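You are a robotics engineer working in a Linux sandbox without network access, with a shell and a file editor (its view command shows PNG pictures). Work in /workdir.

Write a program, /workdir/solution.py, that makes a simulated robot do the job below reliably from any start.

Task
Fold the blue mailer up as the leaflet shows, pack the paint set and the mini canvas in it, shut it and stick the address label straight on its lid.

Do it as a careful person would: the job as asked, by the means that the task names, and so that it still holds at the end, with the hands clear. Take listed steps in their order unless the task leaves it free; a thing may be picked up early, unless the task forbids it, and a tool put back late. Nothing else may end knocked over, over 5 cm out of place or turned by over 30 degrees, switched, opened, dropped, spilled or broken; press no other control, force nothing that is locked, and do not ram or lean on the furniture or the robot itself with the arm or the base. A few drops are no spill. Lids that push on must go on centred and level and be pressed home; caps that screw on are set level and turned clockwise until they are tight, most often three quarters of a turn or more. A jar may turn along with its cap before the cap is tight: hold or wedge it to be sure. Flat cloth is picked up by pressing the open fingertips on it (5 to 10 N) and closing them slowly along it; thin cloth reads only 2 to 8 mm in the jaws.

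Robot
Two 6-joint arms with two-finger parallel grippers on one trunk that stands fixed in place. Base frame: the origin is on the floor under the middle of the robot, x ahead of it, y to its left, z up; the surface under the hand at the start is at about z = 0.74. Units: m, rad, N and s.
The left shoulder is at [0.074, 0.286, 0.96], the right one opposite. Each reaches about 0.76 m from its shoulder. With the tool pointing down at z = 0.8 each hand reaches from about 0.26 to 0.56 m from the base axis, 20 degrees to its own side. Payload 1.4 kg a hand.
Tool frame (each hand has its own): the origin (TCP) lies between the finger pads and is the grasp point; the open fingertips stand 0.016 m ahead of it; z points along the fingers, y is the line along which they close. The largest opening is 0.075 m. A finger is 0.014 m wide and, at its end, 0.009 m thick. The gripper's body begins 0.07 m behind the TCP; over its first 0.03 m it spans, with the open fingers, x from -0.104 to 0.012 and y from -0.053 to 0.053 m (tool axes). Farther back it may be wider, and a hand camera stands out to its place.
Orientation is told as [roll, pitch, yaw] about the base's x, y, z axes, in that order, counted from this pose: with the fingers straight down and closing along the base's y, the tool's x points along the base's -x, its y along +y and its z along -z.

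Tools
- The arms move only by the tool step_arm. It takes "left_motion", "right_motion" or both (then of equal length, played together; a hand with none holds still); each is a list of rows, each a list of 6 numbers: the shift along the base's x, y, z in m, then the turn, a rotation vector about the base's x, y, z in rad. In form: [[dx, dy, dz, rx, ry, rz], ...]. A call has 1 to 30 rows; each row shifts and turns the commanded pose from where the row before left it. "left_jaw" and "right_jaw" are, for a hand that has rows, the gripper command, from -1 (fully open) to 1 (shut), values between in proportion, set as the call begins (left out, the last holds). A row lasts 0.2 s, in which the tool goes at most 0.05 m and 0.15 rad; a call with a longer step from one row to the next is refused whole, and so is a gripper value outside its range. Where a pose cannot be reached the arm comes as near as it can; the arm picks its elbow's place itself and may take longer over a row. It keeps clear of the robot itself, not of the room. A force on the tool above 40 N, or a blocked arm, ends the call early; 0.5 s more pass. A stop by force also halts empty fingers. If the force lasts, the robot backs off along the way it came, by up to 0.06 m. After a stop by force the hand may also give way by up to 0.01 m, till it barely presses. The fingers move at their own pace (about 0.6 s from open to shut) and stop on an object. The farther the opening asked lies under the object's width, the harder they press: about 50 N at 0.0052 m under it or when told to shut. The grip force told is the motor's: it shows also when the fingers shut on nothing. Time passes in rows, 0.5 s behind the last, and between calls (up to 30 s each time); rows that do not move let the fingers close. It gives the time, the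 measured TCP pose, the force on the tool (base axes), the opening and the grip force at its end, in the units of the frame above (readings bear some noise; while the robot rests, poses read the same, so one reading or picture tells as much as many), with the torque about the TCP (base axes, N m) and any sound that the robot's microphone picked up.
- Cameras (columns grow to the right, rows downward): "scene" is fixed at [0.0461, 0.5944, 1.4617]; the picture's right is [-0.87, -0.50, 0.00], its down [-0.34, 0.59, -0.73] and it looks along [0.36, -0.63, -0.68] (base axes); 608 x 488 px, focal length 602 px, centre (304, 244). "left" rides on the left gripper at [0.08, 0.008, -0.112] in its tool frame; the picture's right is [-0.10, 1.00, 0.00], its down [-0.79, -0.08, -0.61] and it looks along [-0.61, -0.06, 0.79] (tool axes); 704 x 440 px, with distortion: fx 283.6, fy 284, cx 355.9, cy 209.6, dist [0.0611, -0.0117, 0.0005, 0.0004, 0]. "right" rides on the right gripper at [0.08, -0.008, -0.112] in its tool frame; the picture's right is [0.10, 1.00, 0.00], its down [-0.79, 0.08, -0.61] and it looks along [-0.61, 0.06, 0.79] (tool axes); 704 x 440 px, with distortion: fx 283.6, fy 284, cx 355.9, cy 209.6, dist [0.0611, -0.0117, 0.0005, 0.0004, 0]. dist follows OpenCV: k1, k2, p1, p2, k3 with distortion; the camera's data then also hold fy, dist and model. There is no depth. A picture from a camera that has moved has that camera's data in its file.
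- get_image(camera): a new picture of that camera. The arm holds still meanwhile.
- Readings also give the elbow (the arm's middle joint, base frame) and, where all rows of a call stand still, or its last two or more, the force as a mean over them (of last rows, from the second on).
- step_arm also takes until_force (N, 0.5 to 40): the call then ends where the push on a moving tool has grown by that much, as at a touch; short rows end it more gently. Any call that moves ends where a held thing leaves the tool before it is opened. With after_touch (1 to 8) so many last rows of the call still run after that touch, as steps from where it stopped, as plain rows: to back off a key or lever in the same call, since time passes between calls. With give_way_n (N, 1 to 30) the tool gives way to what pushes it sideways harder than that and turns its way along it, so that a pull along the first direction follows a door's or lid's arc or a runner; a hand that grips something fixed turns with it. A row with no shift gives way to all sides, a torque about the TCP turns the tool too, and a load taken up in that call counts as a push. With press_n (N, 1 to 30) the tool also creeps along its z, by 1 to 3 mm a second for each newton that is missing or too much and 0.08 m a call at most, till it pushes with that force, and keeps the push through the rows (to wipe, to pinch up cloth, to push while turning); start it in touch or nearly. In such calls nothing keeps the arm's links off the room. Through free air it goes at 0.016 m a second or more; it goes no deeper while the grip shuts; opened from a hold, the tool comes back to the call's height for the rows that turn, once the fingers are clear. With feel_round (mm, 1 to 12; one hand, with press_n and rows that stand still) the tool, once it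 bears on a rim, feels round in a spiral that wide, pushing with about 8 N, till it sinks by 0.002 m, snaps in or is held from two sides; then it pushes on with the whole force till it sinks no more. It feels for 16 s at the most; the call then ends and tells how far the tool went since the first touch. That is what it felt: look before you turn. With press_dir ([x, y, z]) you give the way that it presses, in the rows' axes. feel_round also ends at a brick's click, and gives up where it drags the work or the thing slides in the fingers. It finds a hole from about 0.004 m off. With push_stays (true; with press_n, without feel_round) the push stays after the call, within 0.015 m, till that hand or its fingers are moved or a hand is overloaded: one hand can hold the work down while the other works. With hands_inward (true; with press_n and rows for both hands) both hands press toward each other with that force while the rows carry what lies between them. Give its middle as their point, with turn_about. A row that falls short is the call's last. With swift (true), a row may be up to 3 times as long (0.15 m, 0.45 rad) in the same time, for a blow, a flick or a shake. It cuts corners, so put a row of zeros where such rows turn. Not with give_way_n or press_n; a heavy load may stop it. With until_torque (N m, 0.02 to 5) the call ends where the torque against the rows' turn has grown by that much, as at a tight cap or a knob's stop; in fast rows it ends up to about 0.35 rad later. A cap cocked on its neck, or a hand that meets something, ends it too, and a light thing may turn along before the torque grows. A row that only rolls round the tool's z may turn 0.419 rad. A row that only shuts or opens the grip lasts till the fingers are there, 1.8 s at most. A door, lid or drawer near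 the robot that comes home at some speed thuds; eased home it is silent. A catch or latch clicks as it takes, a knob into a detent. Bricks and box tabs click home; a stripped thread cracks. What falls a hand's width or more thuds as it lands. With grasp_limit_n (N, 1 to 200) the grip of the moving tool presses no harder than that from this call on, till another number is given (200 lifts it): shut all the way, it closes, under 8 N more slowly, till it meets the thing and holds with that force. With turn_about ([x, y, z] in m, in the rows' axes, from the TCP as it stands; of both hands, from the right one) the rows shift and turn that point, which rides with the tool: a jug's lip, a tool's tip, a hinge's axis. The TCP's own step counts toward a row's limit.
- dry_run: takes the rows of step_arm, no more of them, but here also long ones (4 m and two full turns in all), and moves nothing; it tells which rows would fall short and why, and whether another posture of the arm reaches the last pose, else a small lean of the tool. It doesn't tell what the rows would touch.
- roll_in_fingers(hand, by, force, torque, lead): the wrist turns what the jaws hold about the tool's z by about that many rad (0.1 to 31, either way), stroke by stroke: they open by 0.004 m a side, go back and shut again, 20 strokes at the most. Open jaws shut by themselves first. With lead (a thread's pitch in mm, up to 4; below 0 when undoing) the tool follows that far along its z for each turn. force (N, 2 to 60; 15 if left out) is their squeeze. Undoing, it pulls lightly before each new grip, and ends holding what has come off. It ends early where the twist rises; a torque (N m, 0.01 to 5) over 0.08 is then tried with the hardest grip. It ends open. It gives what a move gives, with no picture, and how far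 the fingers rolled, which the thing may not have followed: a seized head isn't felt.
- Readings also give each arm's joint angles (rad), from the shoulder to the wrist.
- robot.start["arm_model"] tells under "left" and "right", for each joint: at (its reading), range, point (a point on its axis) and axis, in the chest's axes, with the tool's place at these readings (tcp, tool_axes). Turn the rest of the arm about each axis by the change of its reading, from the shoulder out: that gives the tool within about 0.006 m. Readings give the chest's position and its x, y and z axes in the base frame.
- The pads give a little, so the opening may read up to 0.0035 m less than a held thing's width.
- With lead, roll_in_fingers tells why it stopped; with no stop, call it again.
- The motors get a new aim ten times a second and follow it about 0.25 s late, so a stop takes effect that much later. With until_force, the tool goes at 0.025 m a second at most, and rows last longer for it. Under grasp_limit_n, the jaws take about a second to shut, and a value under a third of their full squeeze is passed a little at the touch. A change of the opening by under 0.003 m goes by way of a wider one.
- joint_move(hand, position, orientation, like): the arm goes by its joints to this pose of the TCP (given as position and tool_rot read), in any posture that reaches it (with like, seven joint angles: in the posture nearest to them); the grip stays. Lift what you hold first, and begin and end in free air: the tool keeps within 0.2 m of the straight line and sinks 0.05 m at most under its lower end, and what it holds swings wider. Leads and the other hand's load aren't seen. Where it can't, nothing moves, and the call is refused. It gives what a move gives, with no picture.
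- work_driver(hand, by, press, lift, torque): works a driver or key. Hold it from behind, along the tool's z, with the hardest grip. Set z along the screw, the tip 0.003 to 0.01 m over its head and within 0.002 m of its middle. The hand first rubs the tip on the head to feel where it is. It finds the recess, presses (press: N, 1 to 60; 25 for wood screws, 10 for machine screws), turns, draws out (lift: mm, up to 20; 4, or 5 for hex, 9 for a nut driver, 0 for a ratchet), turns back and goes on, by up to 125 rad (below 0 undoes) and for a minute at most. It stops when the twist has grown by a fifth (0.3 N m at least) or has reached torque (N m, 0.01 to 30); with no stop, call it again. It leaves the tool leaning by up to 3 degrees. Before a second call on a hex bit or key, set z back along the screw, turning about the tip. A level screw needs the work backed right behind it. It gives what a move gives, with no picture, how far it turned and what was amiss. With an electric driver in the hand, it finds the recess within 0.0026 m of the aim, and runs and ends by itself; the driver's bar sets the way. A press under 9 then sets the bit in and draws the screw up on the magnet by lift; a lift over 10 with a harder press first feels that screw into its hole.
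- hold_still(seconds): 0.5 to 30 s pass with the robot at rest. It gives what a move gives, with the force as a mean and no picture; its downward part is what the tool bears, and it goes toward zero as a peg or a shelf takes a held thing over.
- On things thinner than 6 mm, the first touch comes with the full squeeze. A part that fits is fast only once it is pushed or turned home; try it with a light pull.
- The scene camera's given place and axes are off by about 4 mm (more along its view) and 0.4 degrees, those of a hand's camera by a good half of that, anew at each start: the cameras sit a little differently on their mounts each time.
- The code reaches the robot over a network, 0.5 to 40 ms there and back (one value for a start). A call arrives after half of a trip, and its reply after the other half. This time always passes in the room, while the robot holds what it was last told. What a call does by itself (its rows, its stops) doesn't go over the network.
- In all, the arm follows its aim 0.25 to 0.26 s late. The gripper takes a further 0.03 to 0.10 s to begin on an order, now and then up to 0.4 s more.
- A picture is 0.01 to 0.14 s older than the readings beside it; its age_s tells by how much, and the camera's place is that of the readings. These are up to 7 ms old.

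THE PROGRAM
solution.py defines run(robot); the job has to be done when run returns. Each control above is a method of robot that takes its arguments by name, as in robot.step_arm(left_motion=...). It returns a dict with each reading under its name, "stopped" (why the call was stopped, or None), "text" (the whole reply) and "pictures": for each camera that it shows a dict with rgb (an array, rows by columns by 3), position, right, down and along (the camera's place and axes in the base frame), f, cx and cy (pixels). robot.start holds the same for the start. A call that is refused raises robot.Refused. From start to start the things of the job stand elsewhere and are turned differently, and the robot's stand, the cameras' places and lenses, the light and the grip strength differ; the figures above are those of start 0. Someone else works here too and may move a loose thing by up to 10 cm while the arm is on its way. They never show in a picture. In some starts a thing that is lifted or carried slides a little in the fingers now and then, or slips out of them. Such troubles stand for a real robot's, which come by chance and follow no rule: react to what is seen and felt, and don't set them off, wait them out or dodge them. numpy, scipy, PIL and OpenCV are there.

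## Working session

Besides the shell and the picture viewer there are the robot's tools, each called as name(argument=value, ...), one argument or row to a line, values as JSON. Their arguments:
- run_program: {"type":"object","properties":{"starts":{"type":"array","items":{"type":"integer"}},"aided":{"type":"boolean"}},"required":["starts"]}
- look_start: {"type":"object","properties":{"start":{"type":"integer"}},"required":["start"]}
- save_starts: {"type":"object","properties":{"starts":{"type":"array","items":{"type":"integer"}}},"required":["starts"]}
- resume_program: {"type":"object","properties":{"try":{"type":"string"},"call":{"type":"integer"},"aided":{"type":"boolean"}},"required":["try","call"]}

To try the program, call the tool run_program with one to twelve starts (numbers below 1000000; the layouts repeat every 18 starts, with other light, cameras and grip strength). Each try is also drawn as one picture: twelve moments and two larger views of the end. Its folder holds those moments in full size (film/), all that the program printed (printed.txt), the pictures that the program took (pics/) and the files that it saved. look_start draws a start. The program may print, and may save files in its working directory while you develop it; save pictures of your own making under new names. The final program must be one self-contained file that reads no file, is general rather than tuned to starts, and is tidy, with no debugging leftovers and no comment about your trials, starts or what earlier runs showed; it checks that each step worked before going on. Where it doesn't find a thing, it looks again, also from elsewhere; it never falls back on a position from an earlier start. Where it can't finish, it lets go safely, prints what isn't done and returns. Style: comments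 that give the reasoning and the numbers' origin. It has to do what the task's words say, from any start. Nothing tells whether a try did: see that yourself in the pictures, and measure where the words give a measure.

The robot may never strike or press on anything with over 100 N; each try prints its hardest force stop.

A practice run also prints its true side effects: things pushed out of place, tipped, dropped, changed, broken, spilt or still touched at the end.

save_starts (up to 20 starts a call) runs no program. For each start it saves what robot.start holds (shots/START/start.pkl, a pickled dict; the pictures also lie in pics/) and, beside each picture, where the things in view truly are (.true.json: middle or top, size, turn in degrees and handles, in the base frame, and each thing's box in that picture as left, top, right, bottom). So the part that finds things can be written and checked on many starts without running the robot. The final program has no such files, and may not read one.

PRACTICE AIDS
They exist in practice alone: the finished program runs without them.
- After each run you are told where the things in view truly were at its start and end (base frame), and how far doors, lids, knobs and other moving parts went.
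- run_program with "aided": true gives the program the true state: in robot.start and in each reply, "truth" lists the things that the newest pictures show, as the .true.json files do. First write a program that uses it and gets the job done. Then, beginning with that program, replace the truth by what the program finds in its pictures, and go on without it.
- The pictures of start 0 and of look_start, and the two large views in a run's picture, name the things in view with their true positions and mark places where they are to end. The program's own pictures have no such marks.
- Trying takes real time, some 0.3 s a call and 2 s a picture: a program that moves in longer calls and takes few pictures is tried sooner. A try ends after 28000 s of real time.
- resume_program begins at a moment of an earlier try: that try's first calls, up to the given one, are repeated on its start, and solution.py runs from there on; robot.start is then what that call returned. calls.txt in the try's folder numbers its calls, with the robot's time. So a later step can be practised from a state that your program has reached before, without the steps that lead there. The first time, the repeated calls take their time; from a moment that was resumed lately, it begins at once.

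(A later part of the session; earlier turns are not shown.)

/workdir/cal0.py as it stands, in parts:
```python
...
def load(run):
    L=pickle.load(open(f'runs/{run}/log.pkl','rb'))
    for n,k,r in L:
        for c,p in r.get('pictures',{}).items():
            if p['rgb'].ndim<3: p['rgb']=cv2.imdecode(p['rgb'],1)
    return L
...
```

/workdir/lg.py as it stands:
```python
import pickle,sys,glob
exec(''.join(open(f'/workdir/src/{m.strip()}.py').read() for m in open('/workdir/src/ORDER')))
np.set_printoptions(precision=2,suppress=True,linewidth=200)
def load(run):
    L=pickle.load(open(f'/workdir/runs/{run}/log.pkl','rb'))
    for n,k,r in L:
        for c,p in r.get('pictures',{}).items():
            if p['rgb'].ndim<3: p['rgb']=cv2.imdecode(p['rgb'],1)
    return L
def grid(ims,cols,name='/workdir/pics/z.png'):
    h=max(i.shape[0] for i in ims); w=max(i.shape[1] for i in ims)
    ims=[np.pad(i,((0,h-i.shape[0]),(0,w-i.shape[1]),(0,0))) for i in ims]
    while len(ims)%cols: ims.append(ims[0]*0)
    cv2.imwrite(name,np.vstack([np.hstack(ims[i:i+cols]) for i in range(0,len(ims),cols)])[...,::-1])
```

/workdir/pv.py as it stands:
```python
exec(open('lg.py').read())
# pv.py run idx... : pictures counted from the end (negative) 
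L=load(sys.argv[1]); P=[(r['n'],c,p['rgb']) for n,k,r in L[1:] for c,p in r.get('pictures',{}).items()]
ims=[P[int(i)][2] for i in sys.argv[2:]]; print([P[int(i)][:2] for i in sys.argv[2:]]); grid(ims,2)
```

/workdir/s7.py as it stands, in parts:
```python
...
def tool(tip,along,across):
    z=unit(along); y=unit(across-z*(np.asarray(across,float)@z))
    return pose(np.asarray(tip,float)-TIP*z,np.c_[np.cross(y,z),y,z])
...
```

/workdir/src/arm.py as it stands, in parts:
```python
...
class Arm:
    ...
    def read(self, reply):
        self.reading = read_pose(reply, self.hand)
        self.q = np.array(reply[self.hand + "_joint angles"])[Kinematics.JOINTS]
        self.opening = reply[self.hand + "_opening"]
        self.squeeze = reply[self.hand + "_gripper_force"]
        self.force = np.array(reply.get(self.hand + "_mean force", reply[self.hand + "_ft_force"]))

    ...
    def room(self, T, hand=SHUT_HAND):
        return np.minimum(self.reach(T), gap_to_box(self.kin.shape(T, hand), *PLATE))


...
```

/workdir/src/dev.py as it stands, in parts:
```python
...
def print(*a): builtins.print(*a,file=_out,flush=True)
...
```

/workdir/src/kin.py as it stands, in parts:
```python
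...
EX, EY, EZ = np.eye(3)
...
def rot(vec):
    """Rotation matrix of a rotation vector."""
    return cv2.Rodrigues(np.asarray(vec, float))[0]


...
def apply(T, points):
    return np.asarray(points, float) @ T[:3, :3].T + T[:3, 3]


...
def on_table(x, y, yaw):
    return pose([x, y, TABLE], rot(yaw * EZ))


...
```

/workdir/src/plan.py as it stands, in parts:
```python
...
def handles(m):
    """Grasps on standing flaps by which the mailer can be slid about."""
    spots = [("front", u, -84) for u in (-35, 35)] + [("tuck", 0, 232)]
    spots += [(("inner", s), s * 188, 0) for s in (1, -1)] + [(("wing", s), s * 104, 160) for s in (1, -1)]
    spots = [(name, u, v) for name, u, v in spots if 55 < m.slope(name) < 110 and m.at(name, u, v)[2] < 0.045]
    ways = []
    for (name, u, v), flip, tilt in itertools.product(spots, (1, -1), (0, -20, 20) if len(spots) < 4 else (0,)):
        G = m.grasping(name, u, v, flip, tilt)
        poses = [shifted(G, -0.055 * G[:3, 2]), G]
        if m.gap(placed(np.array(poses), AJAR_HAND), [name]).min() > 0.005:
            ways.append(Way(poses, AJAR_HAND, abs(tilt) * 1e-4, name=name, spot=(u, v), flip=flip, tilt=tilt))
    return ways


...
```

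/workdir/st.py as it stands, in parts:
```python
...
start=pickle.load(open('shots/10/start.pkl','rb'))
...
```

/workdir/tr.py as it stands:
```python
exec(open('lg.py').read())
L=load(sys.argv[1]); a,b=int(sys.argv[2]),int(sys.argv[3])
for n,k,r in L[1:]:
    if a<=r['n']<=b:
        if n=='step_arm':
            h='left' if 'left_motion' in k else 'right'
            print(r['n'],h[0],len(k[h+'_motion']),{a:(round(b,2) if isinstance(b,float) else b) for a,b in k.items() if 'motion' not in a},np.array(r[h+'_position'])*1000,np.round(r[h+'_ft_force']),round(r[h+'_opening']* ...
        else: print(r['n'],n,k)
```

```bash
cd /workdir; sed -i 's/m.at(name, u, v)\[2\] < 0.045/m.at(name, u, v)[2] < 0.075/' src/plan.py; sed -i 's/^    b.do(\[OuterWall(1)\]); keep(b,.e.)$//' e42.py; cat st.py t7.py; python3 tr.py 063_start10 414 430
```

```text
exec(open('lg.py').read()); exec(open('x.py').read())
start=pickle.load(open('shots/10/start.pkl','rb'))
class FakeRig: pass
rig=FakeRig(); L,R=rig.left,rig.right=Arm(start,'left'),Arm(start,'right'); rig.arms={'left':L,'right':R}
exec(open('st.py').read())
t=time.time(); b=Bench(rig,room10(),Mailer(on_table(0.345,-0.136,0))); print(time.time()-t)
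def slide(arm,way,st): print('  slide',arm.hand,way.name,len(st)); b.mailer=b.mailer.moved(st[-1])
b.slide=slide; b.look=lambda a=None:None; b.park=lambda *a:None
def fake(f): return lambda s,b,*a: setattr(b,'mailer',f(s,b.mailer)) or print('     t',round(time.time()-t))
Crease.run=fake(lambda s,m: m.folded({s.flap:(96 if s.goal>160 else 78) if s.goal else s.enough+7}))
BackWall.run=fake(lambda s,m: s.states(m)[-1]); Ear.run=fake(lambda s,m: m.folded({s.ear:80}))
OuterWall.run=fake(lambda s,m: with_side(m,s.side,38,85)); RollOver.run=fake(lambda s,m: with_side(m,s.side,90,270).folded({('front ear',s.side):90,('back ear',s.side):90}))
b.do(creases()); b.do([BackWall()])
m=b.mailer.moved(np.eye(4))
for s in [Ear(w,s) for w in ('front','back') for s in (1,-1)]: print(s.ear,len(s.ways(m)),len(s.holds(m)))
b.do([Ear(w,s) for w in ('front','back') for s in (1,-1)])
for side in (1,-1):
    for s in (OuterWall(side),RollOver(side)):
        m=b.mailer.moved(np.eye(4)); print(s.name,len(s.ways(m)),len(s.holds(m))); b.do([s])
414 l 14 {} [253.2 420.8 982.2] [2. 1. 0.] 0.0 
415 r 13 {'right_jaw': 0.2} [316.  -93.1 838.6] [-2. -4.  2.] 30.3 
416 r 3 {} [ 336.1 -106.9  790.7] [-0.  1.  2.] 30.3 
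417 r 3 {'right_jaw': 1.0, 'grasp_limit_n': 30} [ 337.3 -108.   789.6] [0. 1. 0.] 2.5 
418 r 11 {} [ 292.7 -204.2  781.1] [2. 0. 0.] 2.5 
419 r 3 {'right_jaw': 0.2} [ 292.  -203.3  781.1] [-0. -1.  2.] 29.7 
420 r 2 {} [ 277.2 -219.1  829.1] [-1.  1. -2.] 29.7 
421 get_image {'camera': 'right'}
422 r 24 {'right_jaw': 0.2} [ 246.3 -234.7  847.4] [-3. -0. -1.] 29.7 
423 joint_move {'hand': 'right', 'position': [0.2463, -0.2347, 0.8474], 'orientation': [0.238, -0.3350000000000002, 0.18599999999999994], 'like': [0.136, -0.297, 0.0, 2.639, 0.476, 1.316, -0.051]}
424 r 1 {} [ 246.3 -234.6  847.4] [-1. -1.  1.] 29.7 
425 r 3 {'right_jaw': 0.2} [ 246.3 -234.6  847.4] [-1.  0.  0.] 29.7 
426 r 5 {} [ 246.3 -234.6  847.4] [-1.  0.  0.] 29.7 
427 joint_move {'hand': 'right', 'position': [0.2463, -0.2346, 0.8474], 'orientation': [0.23700000000000002, -0.33499999999999996, 0.18700000000000003], 'like': [0.136, -0.297, 0.0, 2.639, 0.476, 1.316, -0.051]}
428 get_image {'camera': 'right'}
429 r 9 {'right_jaw': 0.2} [ 307.7 -252.7  826.2] [-2.  0.  2.] 29.7 
430 r 3 {} [ 336.4 -250.4  779.5] [-1. -1.  2.] 29.7 
```

```bash
cd /workdir; ./b e42 065_start10 e
```

```text
resume 065_start10 129
```

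resume_program(
  try="065_start10",
  call=129,
  aided=true,
)

```text
start 10: the program ran to its end; ended at 231 s after 45 calls; force stops 0; side effects: post mailer right side is still touched; post mailer right roll is still touched; post mailer right inner is still touched; picture: runs/066_start10/film.png
truly, at the start (base frame, m): blue mailer middle [0.41, -0.138, 0.742], turned -11.0 degrees; paint set middle [0.496, -0.4, 0.749], turned 36.0 degrees; blue mailer inside top [0.411, -0.134, 0.743], turned -11.0 degrees; mini canvas middle [0.255, -0.41, 0.748], turned 147.0 degrees; address label middle [0.353, 0.245, 0.815], turned -90.0 degrees; blue mailer left back ear middle [0.32, -0.042, 0.742], turned to -0.0 degrees (shut 90.0, open 0.0); blue mailer left front ear middle [0.291, -0.193, 0.742], turned to -0.0 degrees (shut 90.0, open 0.0); blue mailer left lid wing middle [0.343, 0.033, 0.742], turned to -0.0 degrees (shut 90.0, open 0.0); blue mailer left wall top middle [0.262, -0.109, 0.742], turned to -0.0 degrees (shut 90.0, open 0.0); blue mailer left inner wall middle [0.23, -0.103, 0.742], turned to -0.0 degrees (shut 90.0, open 0.0); blue mailer left outer wall middle [0.294, -0.116, 0.742], turned to -0.0 degrees (shut 90.0, open 0.0); blue mailer front wall middle [0.395, -0.215, 0.742], turned to -0.0 degrees (shut 90.0, open 0.0); blue mailer back wall middle [0.425, -0.061, 0.742], turned to -0.0 degrees (shut 90.0, open 0.0); blue mailer lid middle [0.44, 0.014, 0.742], turned to -0.0 degrees (shut 90.0, open 0.0); blue mailer tuck flap middle [0.454, 0.086, 0.742], turned to 0.0 degrees (shut 90.0, open 0.0); blue mailer right front ear middle [0.499, -0.234, 0.742], turned to -0.0 degrees (shut 90.0, open 0.0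)
truly, at the end (base frame, m): blue mailer middle [0.306, -0.108, 0.742], turned -74.0 degrees; paint set middle [0.496, -0.4, 0.749], turned 36.0 degrees; blue mailer inside top [0.31, -0.107, 0.743], turned -74.0 degrees; mini canvas middle [0.255, -0.41, 0.748], turned 147.0 degrees; address label middle [0.353, 0.245, 0.815], turned -90.0 degrees; blue mailer right inner wall middle [0.329, -0.19, 0.773], turned to 95.8 degrees (shut 90.0, open 0.0); blue mailer right outer wall middle [0.33, -0.196, 0.771], turned to 84.6 degrees (shut 90.0, open 0.0); blue mailer right wall top middle [0.33, -0.195, 0.801], turned to 85.4 degrees (shut 90.0, open 0.0); blue mailer right back ear middle [0.408, -0.19, 0.742], turned to 0.1 degrees (shut 90.0, open 0.0); blue mailer right front ear middle [0.26, -0.231, 0.742], turned to 0.1 degrees (shut 90.0, open 0.0); blue mailer front wall middle [0.23, -0.129, 0.742], turned to 0.4 degrees (shut 90.0, open 0.0); blue mailer back wall middle [0.381, -0.087, 0.742], turned to -0.1 degrees (shut 90.0, open 0.0); blue mailer right lid wing middle [0.482, -0.161, 0.742], turned to 0.1 degrees (shut 90.0, open 0.0); blue mailer lid middle [0.455, -0.066, 0.742], turned to 0.1 degrees (shut 90.0, open 0.0); blue mailer left front ear middle [0.203, -0.027, 0.742], turned to 1.2 degrees (shut 90.0, open 0.0); blue mailer left outer wall middle [0.274, 0.005, 0.742], turned to 0.1 degrees (shut 90.0, open 0.0)
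truly, parts that move: blue mailer left back ear turns from 90 (shut) to 0 (open) degrees: -0 at the start, -0 to 2.6 on the way, 1.3 at the end; blue mailer left front ear turns from 90 (shut) to 0 (open) degrees: -0 at the start, -0 to 2.7 on the way, 1.2 at the end; blue mailer left lid wing turns from 90 (shut) to 0 (open) degrees: -0 at the start, -0 to 1.4 on the way, 1.4 at the end; blue mailer left wall top turns from 90 (shut) to 0 (open) degrees: -0 at the start, -0 to 1 on the way, 0.9 at the end; blue mailer left inner wall turns from 90 (shut) to 0 (open) degrees: -0 at the start, -0 to -0 on the way, 0 at the end; blue mailer left outer wall turns from 90 (shut) to 0 (open) degrees: -0 at the start, -0.1 to 2.7 on the way, 0.1 at the end; blue mailer front wall turns from 90 (shut) to 0 (open) degrees: -0 at the start, -0 to 0.4 on the way, 0.4 at the end; blue mailer back wall turns from 90 (shut) to 0 (open) degrees: -0 at the start, -0.1 to 0.5 on the way, -0.1 at the end
EXC
```

```bash
cd /workdir; ./o
```

```text
## runs/066_start10
 look riw=31 row=28 rwt=32 [0.341, -0.126] -40.0 
station [ 0.31 -0.11] -77 [21.18] 31.146
 look riw=32 row=24 [0.308, -0.109] -76.0 
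right 18 -1
 41 [188.1 17.7 47.2] [1. 1. 1.] 41.3 0 [0.308, -0.109] -76.0 
 41 [141.2 17.1 45. ] [ 3. 4. -2.] 41.3 0 riw=48 row=30 rwt=51 [0.308, -0.109] -76.0 
 41 [122.1 16.7 31.4] [ 1. -0. 3.] 41.3 0 riw=64 row=36 rwt=75 [0.308, -0.109] -76.0 
 42 [95.7 16.8 50.7] [ 4. 4. -2.] 41.4 1 riw=59 row=56 rwt=61 [0.308, -0.109] -76.0 1 
 48 [73.4 17.6 51.4] [ 3. 2. -2.] 47.4 1 riw=51 row=82 rwt=54 [0.308, -0.109] -76.0 
 42 [72.3 18.1 43.6] [1. 1. 2.] 40.8 1 riw=56 row=87 rwt=62 [0.308, -0.109] -76.0 
 33 [75.1 17.8 35.4] [1. 3. 1.] 32.9 1 riw=66 row=85 rwt=74 [0.308, -0.109] -76.0 
 24 [80.2 18. 28.8] [-1. 5. 0.] 26.7 2 riw=74 row=81 rwt=82 [0.308, -0.109] -76.0 
 end [81.7 17.4 25.7] [1. 0. 8.] 14.4 21 riw=94 row=89 rwt=76 [0.308, -0.109] -76.0 
== mark f 165
0.003 (np.int64(-35), (210, 45), 300)
 over [ 81.2 -35.7 70.4] [-4. -1. 2.] 0.0 44 riw=106 row=87 rwt=73 [0.308, -0.107] -76.0 
 5 [ 76.9 -36.2 55.8] [-4. -1. 5.] 0.0 44 riw=99 rwt=82 [0.306, -0.108] -75.0 
 10 [ 77.3 -38.3 52.3] [-7. -1. 13.] 0.0 45 riw=96 row=85 rwt=85 [0.306, -0.108] -74.0 heard: click
Traceback (most recent call last):
 File "solution.py", line 1727, in run
 try: main(rec)
 File "solution.py", line 1800, in main
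 rig.move({holder:[holder.loaded(shifted(P,-0.002*EZ),-F*EZ)]*3},speed=0.02); debug_look(b,holder,F)
 File "solution.py", line 479, in move
 return self.play(paths, jaws, **options)
 File "solution.py", line 464, in play
 raise Trouble(next(line for line in reply["text"].splitlines() if "out of reach" in line))
<run_path>.Trouble: left hand out of reach, approached as far as the arm can: row 2 (row 2: the arm would meet the robot's body; short by 0.003 m and 0.017 rad)
```

```bash
cd /workdir; python3 tr.py 064_start10 70 109;  python3 pv.py 064_start10 1 2 3 4
```

```text
70 get_image {'camera': 'scene'}
71 l 12 {} [249.1 420.9 981.1] [ 0.  1. -3.] 0.0 
72 r 24 {'right_jaw': -1.0} [ 522.  -119.2  831.7] [-6. -1. -0.] 74.8 
73 r 3 {'right_jaw': -1.0} [ 523.7 -119.2  761.8] [-6. -1.  2.] 74.8 
74 r 3 {} [ 522.7 -121.5  752.2] [-5. -1. 22.] 74.5 
75 r 2 {'right_jaw': -0.51, 'grasp_limit_n': 11} [ 524.5 -120.7  749.9] [ 2.  1. 24.] 61.4 
76 r 2 {'right_jaw': -0.32, 'grasp_limit_n': 11} [ 523.3 -120.1  750. ] [ 6.  1. 24.] 60.7 
77 r 11 {} [ 495.8 -122.6  762.2] [ 6.  1. 10.] 50.6 
78 r 3 {'right_jaw': -1.0} [ 510.6 -120.1  776.3] [-2. -3.  6.] 74.5 
79 r 8 {} [ 527.5 -119.7  764.2] [-8. -2.  1.] 74.9 
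80 get_image {'camera': 'right'}
81 r 1 {'right_jaw': -1.0} [ 512.3 -120.9  761.4] [-4. -2.  1.] 74.9 
82 r 3 {} [ 511.9 -122.5  752.8] [ 0.  0. 20.] 74.8 
83 r 2 {'right_jaw': -0.46, 'grasp_limit_n': 11} [ 509.2 -122.7  752. ] [-0.  0. 24.] 69.2 
84 r 2 {'right_jaw': -0.53, 'grasp_limit_n': 11} [ 509.5 -123.   751.8] [-2. -0. 24.] 69.2 
85 r 11 {} [ 485.6 -124.4  763.9] [-0.  0. 17.] 55.9 
86 r 3 {'right_jaw': -1.0} [ 499.6 -121.2  775.8] [-1. -0.  6.] 74.5 
87 r 8 {} [ 517.3 -120.5  764.2] [-7. -2.  0.] 74.8 
88 get_image {'camera': 'right'}
89 r 1 {'right_jaw': -0.91} [ 495.5 -120.5  761.6] [ 6.  2. -1.] 71.1 
90 r 3 {} [ 495.2 -122.1  752.5] [-0. -2. 22.] 71.0 
91 r 2 {'right_jaw': -0.27, 'grasp_limit_n': 16} [ 490.4 -122.7  751.4] [ 2. -1. 22.] 64.3 
92 r 2 {'right_jaw': -0.37, 'grasp_limit_n': 16} [ 491.7 -122.4  751.7] [-1. -1. 24.] 64.2 
93 r 10 {} [ 468.4 -122.1  762.2] [-4. -2. 23.] 51.2 
94 r 3 {'right_jaw': -1.0} [ 486.1 -118.7  775.9] [-3. -2.  6.] 74.6 
95 r 8 {} [ 503.7 -120.5  763.3] [-7. -2.  2.] 75.0 
96 get_image {'camera': 'right'}
97 r 1 {'right_jaw': -0.82} [ 500.7 -117.   762.1] [-5. -2.  0.] 72.3 
98 r 3 {} [ 499.2 -119.   752.6] [ 3.  1. 22.] 68.7 
99 r 2 {'right_jaw': -0.18, 'grasp_limit_n': 16} [ 490.4 -118.7  751.7] [-1. -1. 24.] 48.4 
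100 r 2 {'right_jaw': 0.03, 'grasp_limit_n': 16} [ 484.8 -118.1  751.7] [-1. -2. 24.] 37.8 
101 r 2 {'right_jaw': 0.33, 'grasp_limit_n': 25} [ 479.7 -117.1  753.4] [-3. -4. 17.] 26.3 
102 r 2 {'right_jaw': 0.66, 'grasp_limit_n': 25} [ 475.8 -117.2  753.6] [ 0. -1. 17.] 15.4 
103 r 2 {'right_jaw': 1.0, 'grasp_limit_n': 25} [ 478.3 -117.2  753.7] [ 0. -3. 18.] 6.5 
104 r 8 {} [ 460.8 -117.1  747.8] [ 3. -2. 10.] 2.5 
105 r 6 {} [ 480.1 -115.6  757.5] [-4. -2.  6.] 2.7 
106 r 3 {'right_jaw': -1.0} [ 477.3 -115.8  761.6] [ 0.  0. -2.] 74.5 
107 get_image {'camera': 'right'}
108 r 3 {} [ 478.1 -116.4  834.9] [ 4.  1. -3.] 74.5 
109 get_image {'camera': 'right'}
[(80, 'right'), (88, 'right'), (96, 'right'), (107, 'right')]
```

View /workdir/pics/z.png

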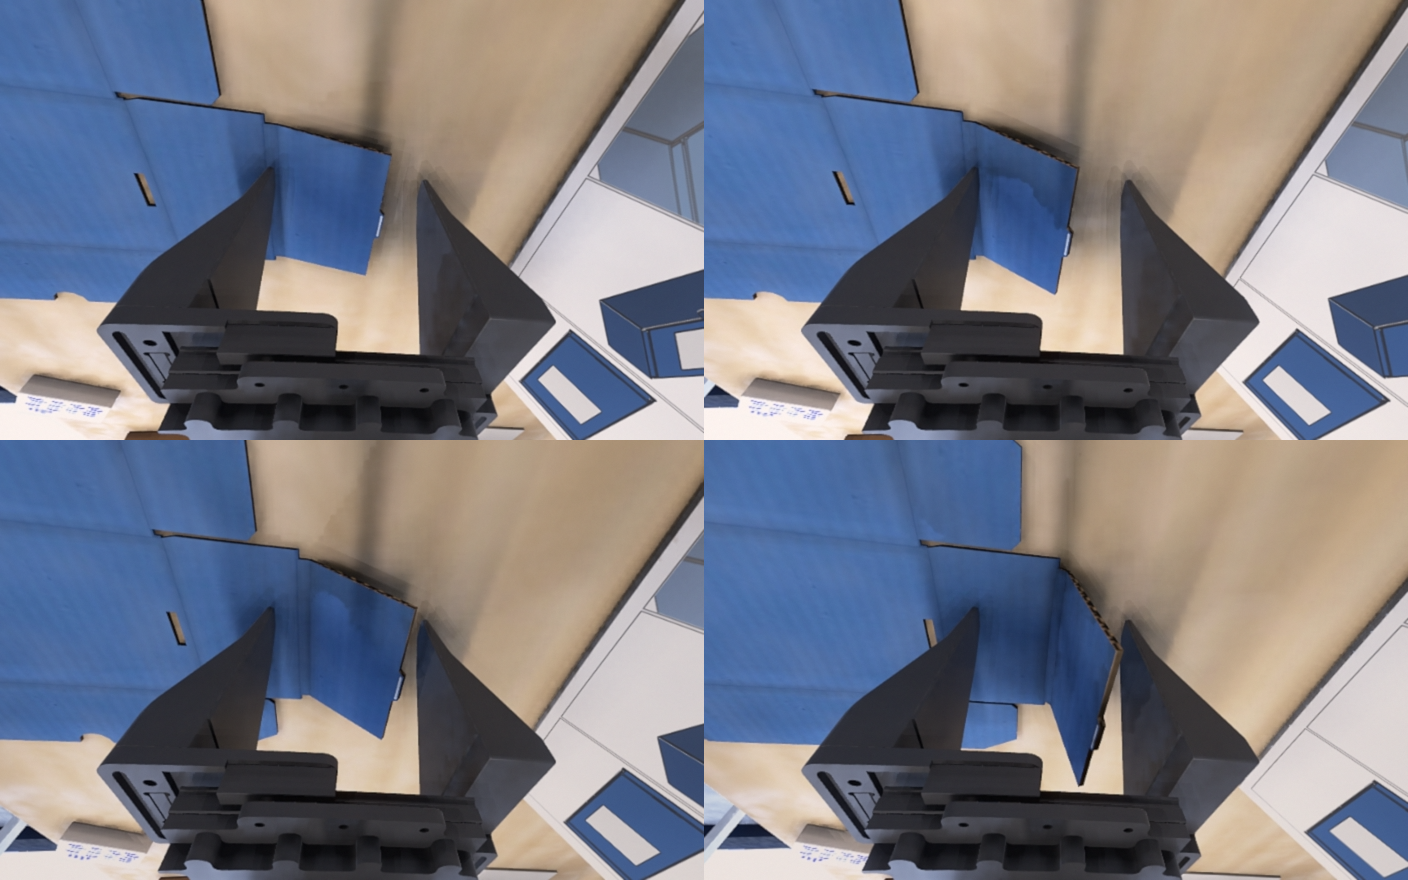

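```bash
cd /workdir; ls shots/0 shots/0/pics; python3 - <<'E'
exec(open('st.py').read())
import json
for k in range(18):
    T={}
    for f in glob.glob(f'shots/{k}/pics/*.true.json'):
        d=json.load(open(f)); d=d if isinstance(d,list) else d.get('things',d)
        for t in d: T[t['name']]=t
    s=f'{k:2d} '
    for n in ('blue mailer','paint set','mini canvas','address label'):
        t=T.get(n)
        if not t: s+=' | -'; continue
        s+=f" | {t['centre'][0]:.2f} {t['centre'][1]:.2f} {t['yaw']:4.0f}"
        if n in('paint set','mini canvas'):
            s+=' %s'%(np.array(t['size'])*1000).astype(int).tolist()
            P=on_table(*t['centre'][:2],np.radians(t['yaw'])); ok=[]
            for tilt in (0,20,-20,35,-35,50,-50):
                if max(a.room(tool(apply(P,[0,0,0.004]),P[:3,:3]@rot(np.radians(tilt)*EY)@-EZ,f*P[:3,1])) for f in (1,-1) for a in (L,R))>0.008: ok.append(tilt)
            s+=' '+str(ok[:2])
    print(s)
    if k==0: print(T['address label'],list(T))
E
python3 -c "
import pickle;s=pickle.load(open('/workdir/shots/0/start.pkl','rb'));print(s['arm_model']['right']['range'])"
```

```text
shots/0:
pics
start.pkl

shots/0/pics:
000_left.json
000_left.png
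000_left.true.json
000_right.json
000_right.png
000_right.true.json
000_scene.json
000_scene.png
000_scene.true.json
 0  | 0.34 -0.01 -101 | 0.38 -0.27  119 [110, 38, 18] [0, 20] | 0.50 -0.33   44 [76, 51, 17] [0, -20] | 0.45 0.34  -77
{'name': 'address label', 'centre': [0.452, 0.339, 0.815], 'size': [0.054, 0.07, 0.0], 'yaw': -77.0, 'tilt': 0, 'foot_top_z': [0.815, 0.816], 'box': [558, 198, 614, 251]} ['blue mailer', 'paint set', 'blue mailer inside', 'mini canvas', 'address label', 'blue mailer left front ear', 'blue mailer front wall', 'blue mailer right wall top', 'blue mailer right inner wall', 'blue mailer left outer wall', 'blue mailer right outer wall', 'blue mailer right front ear', 'blue mailer left wall top', 'blue mailer right back ear', 'blue mailer left inner wall', 'blue mailer left back ear']
 1  | 0.41 -0.07 -122 | 0.56 -0.30  105 [110, 38, 18] [0, 20] | 0.36 -0.34 -175 [76, 51, 17] [0, 20] | 0.46 0.21 -119
 2  | 0.36 -0.12 -110 | 0.40 -0.40   56 [110, 38, 18] [0, 20] | 0.26 -0.44  -75 [76, 51, 17] [0, 20] | 0.47 0.22  -59
 3  | 0.44 -0.01   53 | 0.48 -0.38 -128 [110, 38, 18] [0, 20] | 0.35 -0.29   64 [76, 51, 17] [0, 20] | 0.41 0.27 -107
 4  | 0.29 -0.08  -79 | 0.49 -0.40 -180 [110, 38, 18] [0, 20] | 0.47 -0.29  128 [76, 51, 17] [0, 20] | 0.47 0.28 -108
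 5  | 0.42 0.09 -123 | 0.45 -0.28  134 [110, 38, 18] [0, 20] | 0.44 -0.15   21 [76, 51, 17] [0, -20] | 0.40 0.40  -87
 6  | 0.30 -0.07 -103 | 0.49 -0.29   37 [110, 38, 18] [0, -20] | 0.35 -0.34 -163 [76, 51, 17] [0, 20] | 0.44 0.22 -102
 7  | 0.36 -0.03 -110 | 0.49 -0.27  102 [110, 38, 18] [0, 20] | 0.41 -0.44  106 [76, 51, 17] [0, 20] | 0.53 0.19  -84
 8  | 0.35 0.09  -81 | 0.42 -0.22  -72 [110, 38, 18] [0, 20] | 0.32 -0.23  -78 [76, 51, 17] [0, 20] | 0.51 0.29  -74
 9  | 0.51 -0.09   33 | 0.51 -0.41  -70 [110, 38, 18] [0, -20] | 0.35 -0.44  107 [76, 51, 17] [0, 20] | 0.45 0.24  -90
10  | 0.41 -0.14  -11 | 0.50 -0.40   36 [110, 38, 18] [0, -20] | 0.26 -0.41  147 [76, 51, 17] [-20, -35] | 0.35 0.24  -90
11  | 0.23 -0.17  -91 | 0.34 -0.38 -135 [110, 38, 18] [0, 20] | 0.45 -0.28   59 [76, 51, 17] [0, 20] | 0.35 0.23  -88
12  | 0.47 -0.05  106 | 0.44 -0.34   56 [110, 38, 18] [0, 20] | 0.66 -0.36 -158 [76, 51, 17] [35, 50] | 0.54 0.23  -91
13  | 0.44 0.05 -135 | 0.34 -0.20 -138 [110, 38, 18] [0, 20] | 0.39 -0.32  -79 [76, 51, 17] [0, 20] | 0.31 0.35  -83
14  | 0.22 -0.17  -87 | 0.47 -0.44 -171 [110, 38, 18] [0, 20] | 0.24 -0.45   67 [76, 51, 17] [0, 20] | 0.40 0.24 -128
15  | 0.39 0.04   68 | 0.23 -0.21  154 [110, 38, 18] [-20, -35] | 0.36 -0.31 -110 [76, 51, 17] [0, 20] | 0.28 0.32  -66
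16  | 0.38 0.03  -41 | 0.46 -0.31    2 [110, 38, 18] [0, -20] | 0.30 -0.16  -93 [76, 51, 17] [0, 20] | 0.38 0.31  -63
17  | 0.28 -0.04  -74 | 0.35 -0.39   86 [110, 38, 18] [0, 20] | 0.25 -0.42 -129 [76, 51, 17] [0, 20] | 0.28 0.24  -84
[[-2.58309, 3.01942], [-1.53589, 2.05949], [0.0, 0.0], [0.03491, 3.05433], [-1.53589, 1.53589], [0.03491, 3.10669], [-2.05949, 2.05949]]
```

```bash
cd /workdir; ls; wc -l src/*.py x.py e4*.py; cat b; cat o
```

```text
b
build.py
cal0.py
cal3.py
dr.py
e20.py
e21.py
e22.py
e23.py
e24.py
e25.py
e26.py
e27.py
e28.py
e29.py
e30.py
e31.py
e32.py
e33.py
e34.py
e35.py
e36.py
e37.py
e38.py
e39.py
e40.py
e41.py
e42.py
fix_003_start0.pkl
fix_003_start7.pkl
fs.py
geo0.py
guard.py
lg.py
maps.py
mock.py
o
old
pics
pv.py
reach.py
replay.py
runs
rv.py
s7.py
shots
solution.py
src
st.py
start0
stiff.py
t1.py
t2.py
t3.py
t4.py
t5.py
t6.py
t7.py
t8.py
tr.py
util.py
x.py
x_old.py
  214 src/arm.py
  170 src/bench.py
  124 src/blank.py
   46 src/dev.py
  414 src/fold.py
   84 src/hand.py
  184 src/kin.py
  132 src/mailer.py
  209 src/plan.py
   50 src/see.py
   99 src/survey.py
   38 x.py
   31 e40.py
    3 e41.py
   34 e42.py
 1832 total
#!/bin/bash
# b eN [run mark]
e=$1; shift; cat x.py $e.py > /tmp/exp.py; python3 build.py /tmp/exp.py "$@"
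#!/bin/bash
n=$(ls runs|tail -1|cut -c1-3); for d in runs/${1:-$n}_*; do echo "## $d"; sed 's/np.float64//g; s/\(\.[0-9][0-9][0-9]\)[0-9]\{5,\}/\1/g; s/  */ /g' $d/out.txt | grep -v '^ *[~^]*$'; done
```

```bash
cd /workdir; cat src/kin.py src/see.py src/hand.py
```

```text
import contextlib
import itertools
import math
import re
import time

import cv2
import numpy as np
from scipy import ndimage, sparse
from scipy.sparse.csgraph import dijkstra
from scipy.spatial import ConvexHull, cKDTree
from scipy.spatial.distance import cdist
from scipy.spatial.transform import Rotation

EX, EY, EZ = np.eye(3)
HANDS = ("left", "right")
TABLE = 0.740
DOWN = np.diag([-1.0, 1.0, -1.0])   # tool axes (columns) at tool_rot = 0


def unit(v):
    v = np.asarray(v, float)
    return v / np.linalg.norm(v)


def cross(a, b):
    """np.cross for one pair, many times faster."""
    return np.array([a[1] * b[2] - a[2] * b[1], a[2] * b[0] - a[0] * b[2], a[0] * b[1] - a[1] * b[0]])


def dot(a, b):
    return (a * b).sum(-1)


def rot(vec):
    """Rotation matrix of a rotation vector."""
    return cv2.Rodrigues(np.asarray(vec, float))[0]


def rotvec(matrix):
    return Rotation.from_matrix(matrix).as_rotvec()


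def wrap(angle):
    return (angle + np.pi) % (2 * np.pi) - np.pi


def pose(position=(0, 0, 0), axes=None):
    T = np.eye(4)
    T[:3, 3] = position
    if axes is not None:
        T[:3, :3] = axes
    return T


def inv(T):
    return pose(-T[:3, :3].T @ T[:3, 3], T[:3, :3].T)


def apply(T, points):
    return np.asarray(points, float) @ T[:3, :3].T + T[:3, 3]


def turn_about(point, axis, angle):
    R = rot(np.asarray(axis, float) * angle)
    return pose(point - R @ point, R)


def between(A, B, s):
    """The pose a share s of the way from A to B."""
    turn = rotvec(B[:3, :3] @ A[:3, :3].T)
    return pose(A[:3, 3] + s * (B[:3, 3] - A[:3, 3]), rot(s * turn) @ A[:3, :3])


def shifted(T, shift):
    return pose(T[:3, 3] + shift, T[:3, :3])


def nudged(T, step):
    """T moved by a shift and a rotation vector in its own axes."""
    return T @ pose(step[:3], rot(step[3:]))


def on_table(x, y, yaw):
    return pose([x, y, TABLE], rot(yaw * EZ))


def yaw_of(T):
    return math.atan2(T[1, 0], T[0, 0])


def least_squares(errors, x, step, scale=None, rounds=4):
    """Gauss-Newton from x. Errors far beyond scale count little. Gives x, its errors and its information."""
    x = np.array(x, float)
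    for _ in range(rounds):
        e = errors(x)
        J = np.array([(errors(x + d) - e) / step for d in step * np.eye(len(x))]).T
        change = np.zeros(len(x))
        for k in range(1 if scale is None else 4):
            weight = np.ones(len(e)) if k == 0 else 1 / (1 + ((e + J @ change) / scale) ** 2)
            information = (J.T * weight) @ J + 1e-9 * np.eye(len(x))
            change = -np.linalg.solve(information, (J.T * weight) @ e)
        x += change
    return x, errors(x), information


def read_pose(reply, hand):
    R = Rotation.from_euler("xyz", reply[hand + "_tool_rot"]).as_matrix() @ DOWN
    return pose(reply[hand + "_position"], R)


class Kinematics:
    """One arm, from robot.start["arm_model"]; the unused third joint is left out."""
    JOINTS = [0, 1, 3, 4, 5, 6]
    # From the model: where the last two axes cross (tool axes), and the three links in the arm's plane.
    WRIST = np.array([-0.044, 0.0, -0.1663])
    UPPER_ARM, FOREARM, WRIST_LINK = 0.264, 0.2523, 0.074

    def __init__(self, start, hand):
        m = start["arm_model"][hand]
        chest = np.asarray(start["chest position"], float)
        self.at = np.array(m["at"])[self.JOINTS]
        self.range = np.array(m["range"])[self.JOINTS]
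        self.points = np.array(m["point"])[self.JOINTS] + chest
        self.axes = np.array([unit(m["axis"][j]) for j in self.JOINTS])
        R = np.array(m["tool_axes"], float).T
        self.tool = pose(m["tcp"] + chest, Rotation.from_matrix(R).as_matrix())
        self.zero, _, outward = self.layout(self.tool)
        self.sense = np.sign([self.axes[0, 2], 1, 1, 1, self.axes[4] @ outward, self.axes[5] @ R[:, 2]])

    def forward(self, q):
        """Tool pose, and a point on and the direction of each joint's axis."""
        T, points, axes = np.eye(4), [], []
        for p, a, d in zip(self.points, self.axes, q - self.at):
            points.append(apply(T, p))
            axes.append(T[:3, :3] @ a)
            T = T @ turn_about(p, a, d)
        return T @ self.tool, np.array(points), np.array(axes)

    def jacobian(self, q):
        T, points, axes = self.forward(q)
        return T, np.vstack([np.cross(axes, T[:3, 3] - points).T, axes.T])

    def layout(self, T):
        """The arm for tool poses, elbow up: its bends (NaN if too far), its joints' places, the fifth axis."""
        x, z = T[..., :3, 0], T[..., :3, 2]
        wrist = T[..., :3, :3] @ self.WRIST + T[..., :3, 3]
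        away = wrist - self.points[0]
        heading = np.arctan2(away[..., 1], away[..., 0])
        radial = np.stack([np.cos(heading), np.sin(heading), 0 * heading], -1)
        normal = np.cross(EZ, radial)
        outward = np.cross(z, normal)
        outward /= np.linalg.norm(outward, axis=-1, keepdims=True) + 1e-12
        pitch_joint = wrist + self.WRIST_LINK * np.cross(outward, normal)
        span = pitch_joint - self.points[0] - 0.02 * radial - 0.041 * EZ
        length, rise = np.linalg.norm(span, axis=-1), np.arctan2(span[..., 2], dot(span, radial))
        a, b = self.UPPER_ARM, self.FOREARM
        length = np.where((length < a + b) & (length > a - b), length, np.nan)
        upper = rise + np.arccos((length ** 2 + a ** 2 - b ** 2) / (2 * length * a))
        fore = rise - np.arccos((length ** 2 + b ** 2 - a ** 2) / (2 * length * b))
        pitch = np.arctan2(outward[..., 2], dot(outward, radial))
        roll = np.arctan2(dot(np.cross(x, outward), z), -dot(x, outward))
        bends = np.stack([heading, -upper, upper - fore, fore - pitch, np.arcsin(dot(z, normal)), roll], -1)
        elbow = pitch_joint - b * np.nan_to_num(np.cos(fore)[..., None] * radial + np.sin(fore)[..., None] * EZ)
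        return bends, (wrist, pitch_joint, elbow), outward

    def posture(self, T):
        """Joint angles for tool poses; the ranges aren't enforced."""
        return self.at + self.sense * (self.layout(T)[0] - self.zero)

    def margin(self, q):
        """Distance of the nearest joint from its end (rad); below 0 is out of range."""
        # A nearly straight elbow can't be steered, so its range counts as shorter.
        ends = np.minimum(q - self.range[:, 0], self.range[:, 1] - q).min(-1)
        return np.nan_to_num(np.minimum(ends, q[..., 2] - 0.3), nan=-1)

    def shape(self, T, hand):
        """Balls that cover the hand, the wrist's motors and the forearm."""
        _, (wrist, pitch_joint, elbow), outward = self.layout(T)
        centres = [wrist + 0.064 * outward] + [pitch_joint + s * (elbow - pitch_joint) for s in np.linspace(0, 1, 6)]
        centres = np.stack(centres, -2)
        # The radii include the margin that the robot keeps between its arms.
        radii = np.broadcast_to(np.c_[[0.042, 0.045] + [0.036] * 5], centres.shape[:-1] + (1,))
        return np.concatenate([placed(T, hand), np.concatenate([centres, radii], -1)], -2)


class Camera:
    """A picture with its lens, and the pose (columns: right, down, along) it was taken from."""

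    def __init__(self, picture):
        self.rgb = np.asarray(picture["rgb"])
        self.f = np.array([picture["f"], picture.get("fy", picture["f"])])
        # The given centre counts from the picture's corner, numpy from the first pixel's middle.
        self.centre = np.array([picture["cx"], picture["cy"]]) - 0.5
        self.dist = np.array(picture.get("dist", np.zeros(5)), float)
        axes = np.array([picture["right"], picture["down"], picture["along"]], float).T
        self.T = pose(picture["position"], Rotation.from_matrix(axes).as_matrix())
        self.given, self.arm = self.T, None
        f = self.rgb.astype(np.float32)
        self.blue = (f[..., 2] - f[..., 0]) / (f[..., 2] + f[..., 0] + 20)
        self.chroma = f[..., 2] - f[..., 0]

    def project(self, points, T=None):
        T = self.T if T is None else T
        p = (np.asarray(points, float) - T[:3, 3]) @ T[:3, :3]
        z = np.maximum(p[..., 2], 1e-3)
        x, y = p[..., 0] / z, p[..., 1] / z
        k1, k2, p1, p2, k3 = self.dist
        r2 = np.minimum(x * x + y * y, 3.0)   # the polynomial holds inside the picture only
        g = 1 + r2 * (k1 + r2 * (k2 + r2 * k3))
        out = np.stack([x * g + 2 * p1 * x * y + p2 * (r2 + 2 * x * x),
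                        y * g + p1 * (r2 + 2 * y * y) + 2 * p2 * x * y], -1)
        return out * self.f + self.centre

    def rays(self, pixels):
        K = np.array([[self.f[0], 0, self.centre[0]], [0, self.f[1], self.centre[1]], [0, 0, 1]])
        p = cv2.undistortPoints(np.asarray(pixels, float).reshape(-1, 1, 2), K, self.dist).reshape(-1, 2)
        return np.c_[p, np.ones(len(p))] @ self.T[:3, :3].T

    def on_plane(self, pixels, z):
        d = self.rays(pixels)
        return self.T[:3, 3] + d * ((z - self.T[2, 3]) / d[:, 2])[:, None]

    def inside(self, pixels, border=2):
        h, w = self.rgb.shape[:2]
        return ((pixels[..., 0] > border) & (pixels[..., 0] < w - 1 - border)
                & (pixels[..., 1] > border) & (pixels[..., 1] < h - 1 - border))


def sample(image, pixels):
    p = np.asarray(pixels, np.float32)
    flat = p.reshape(-1, p.shape[-2], 2) if p.ndim > 2 else p[None]
    out = cv2.remap(image, flat[..., 0], flat[..., 1], cv2.INTER_LINEAR, borderMode=cv2.BORDER_REPLICATE)
    return out.reshape(p.shape[:-1] + image.shape[2:])


TIP = 0.0135   # from the TCP to where the fingertips touch


def tool(tip, along, across):
    """The tool pose that has its fingertips at tip, points along one direction and closes across another."""
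    z = unit(along)
    y = unit(across - z * (np.asarray(across, float) @ z))
    return pose(np.asarray(tip, float) - TIP * z, np.c_[np.cross(y, z), y, z])


def tip_of(T):
    return apply(T, [0, 0, TIP])


def with_tip(tip, axes):
    return pose(np.asarray(tip, float) - TIP * axes[:, 2], axes)


def hand_shape(opening):
    """Balls (x, y, z, radius) that cover the fingers, the gripper's body, the wrist and the camera; tool axes."""
    # A finger is a triangle, flat on the tool's +x side and sloping away on the other: x, z and its thickness.
    edge = [(0.005, TIP - 0.002, 0.004), (-0.004, TIP - 0.002, 0.004), (-0.053, -0.039, 0.016),
            (-0.083, -0.048, 0.02), (-0.083, -0.06, 0.02), (0.005, -0.06, 0.02)]
    rim = np.vstack([np.linspace(a, b, n, endpoint=False)
                     for a, b, n in zip(edge, edge[1:] + edge[:1], (1, 7, 2, 1, 4, 7))])
    fingers = [(x, side * (opening / 2 + 0.002 + out * thick), z, 0.002)
               for x, z, thick in rim for side in (-1, 1) for out in (0, 1)]
    body = [(*p, 0.007) for p in itertools.product(np.linspace(-0.086, 0, 5), np.linspace(-0.045, 0.045, 6),
                                                   (-0.068, -0.09))]
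    wrist = [(-0.046, 0, z, 0.03) for z in (-0.115, -0.14, -0.165)]
    stalk = [(x, 0, -0.128, 0.007) for x in np.arange(-0.01, 0.08, 0.015)]
    return np.array(fingers + body + wrist + stalk + [(0.088, 0, -0.121, 0.017)])


SHUT_HAND = hand_shape(0.0)
AJAR_HAND = hand_shape(0.03)
OPEN_HAND = hand_shape(0.075)


def outermost(hand, count):
    """Some of the balls, far apart: enough to keep a hand off large things."""
    picked = [len(hand) - 1]
    while len(picked) < count:
        picked.append(cdist(hand[:, :3], hand[picked, :3]).min(1).argmax())
    return picked


OUTERMOST = outermost(OPEN_HAND, 40)


def upper(hand, beyond):
    """The hand without its fingertips."""
    return hand[hand[:, 2] < TIP - beyond]


def placed(T, balls):
    """Balls carried to one pose or to many."""
    centres = balls[:, :3] @ np.swapaxes(T[..., :3, :3], -1, -2) + T[..., None, :3, 3]
    return np.concatenate([centres, np.broadcast_to(balls[:, 3:], centres.shape[:-1] + (1,))], -1)


def box_distance(points, T, half):
    """Distance of each point from a box; below 0 inside."""
    d = np.abs(apply(inv(T), points)) - half
    return np.linalg.norm(np.maximum(d, 0), axis=-1) + np.minimum(d.max(-1), 0)


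def gap_to_box(balls, T, half):
    return (box_distance(balls[..., :3], T, half) - balls[..., 3]).min(-1)


def gap_between(a, b):
    return (cdist(a[:, :3], b[:, :3]) - a[:, 3:] - b[:, 3]).min()


# The shelf that the arms stand on, with the margin that the robot keeps from it.
PLATE = pose([0.0, 0.0, 0.826]), np.array([0.166, 0.43, 0.034])


# The four long edges of the shut fingers, up to 0.04 m from their tips.
FINGER_EDGES = np.array([(x, side * (0.0072 + 0.19 * d), TIP - d) for d in np.arange(0, 0.04, 0.001)
                         for x in (0.0055, -0.007 - 0.9 * max(0, d - 0.002)) for side in (-1, 1)])
```

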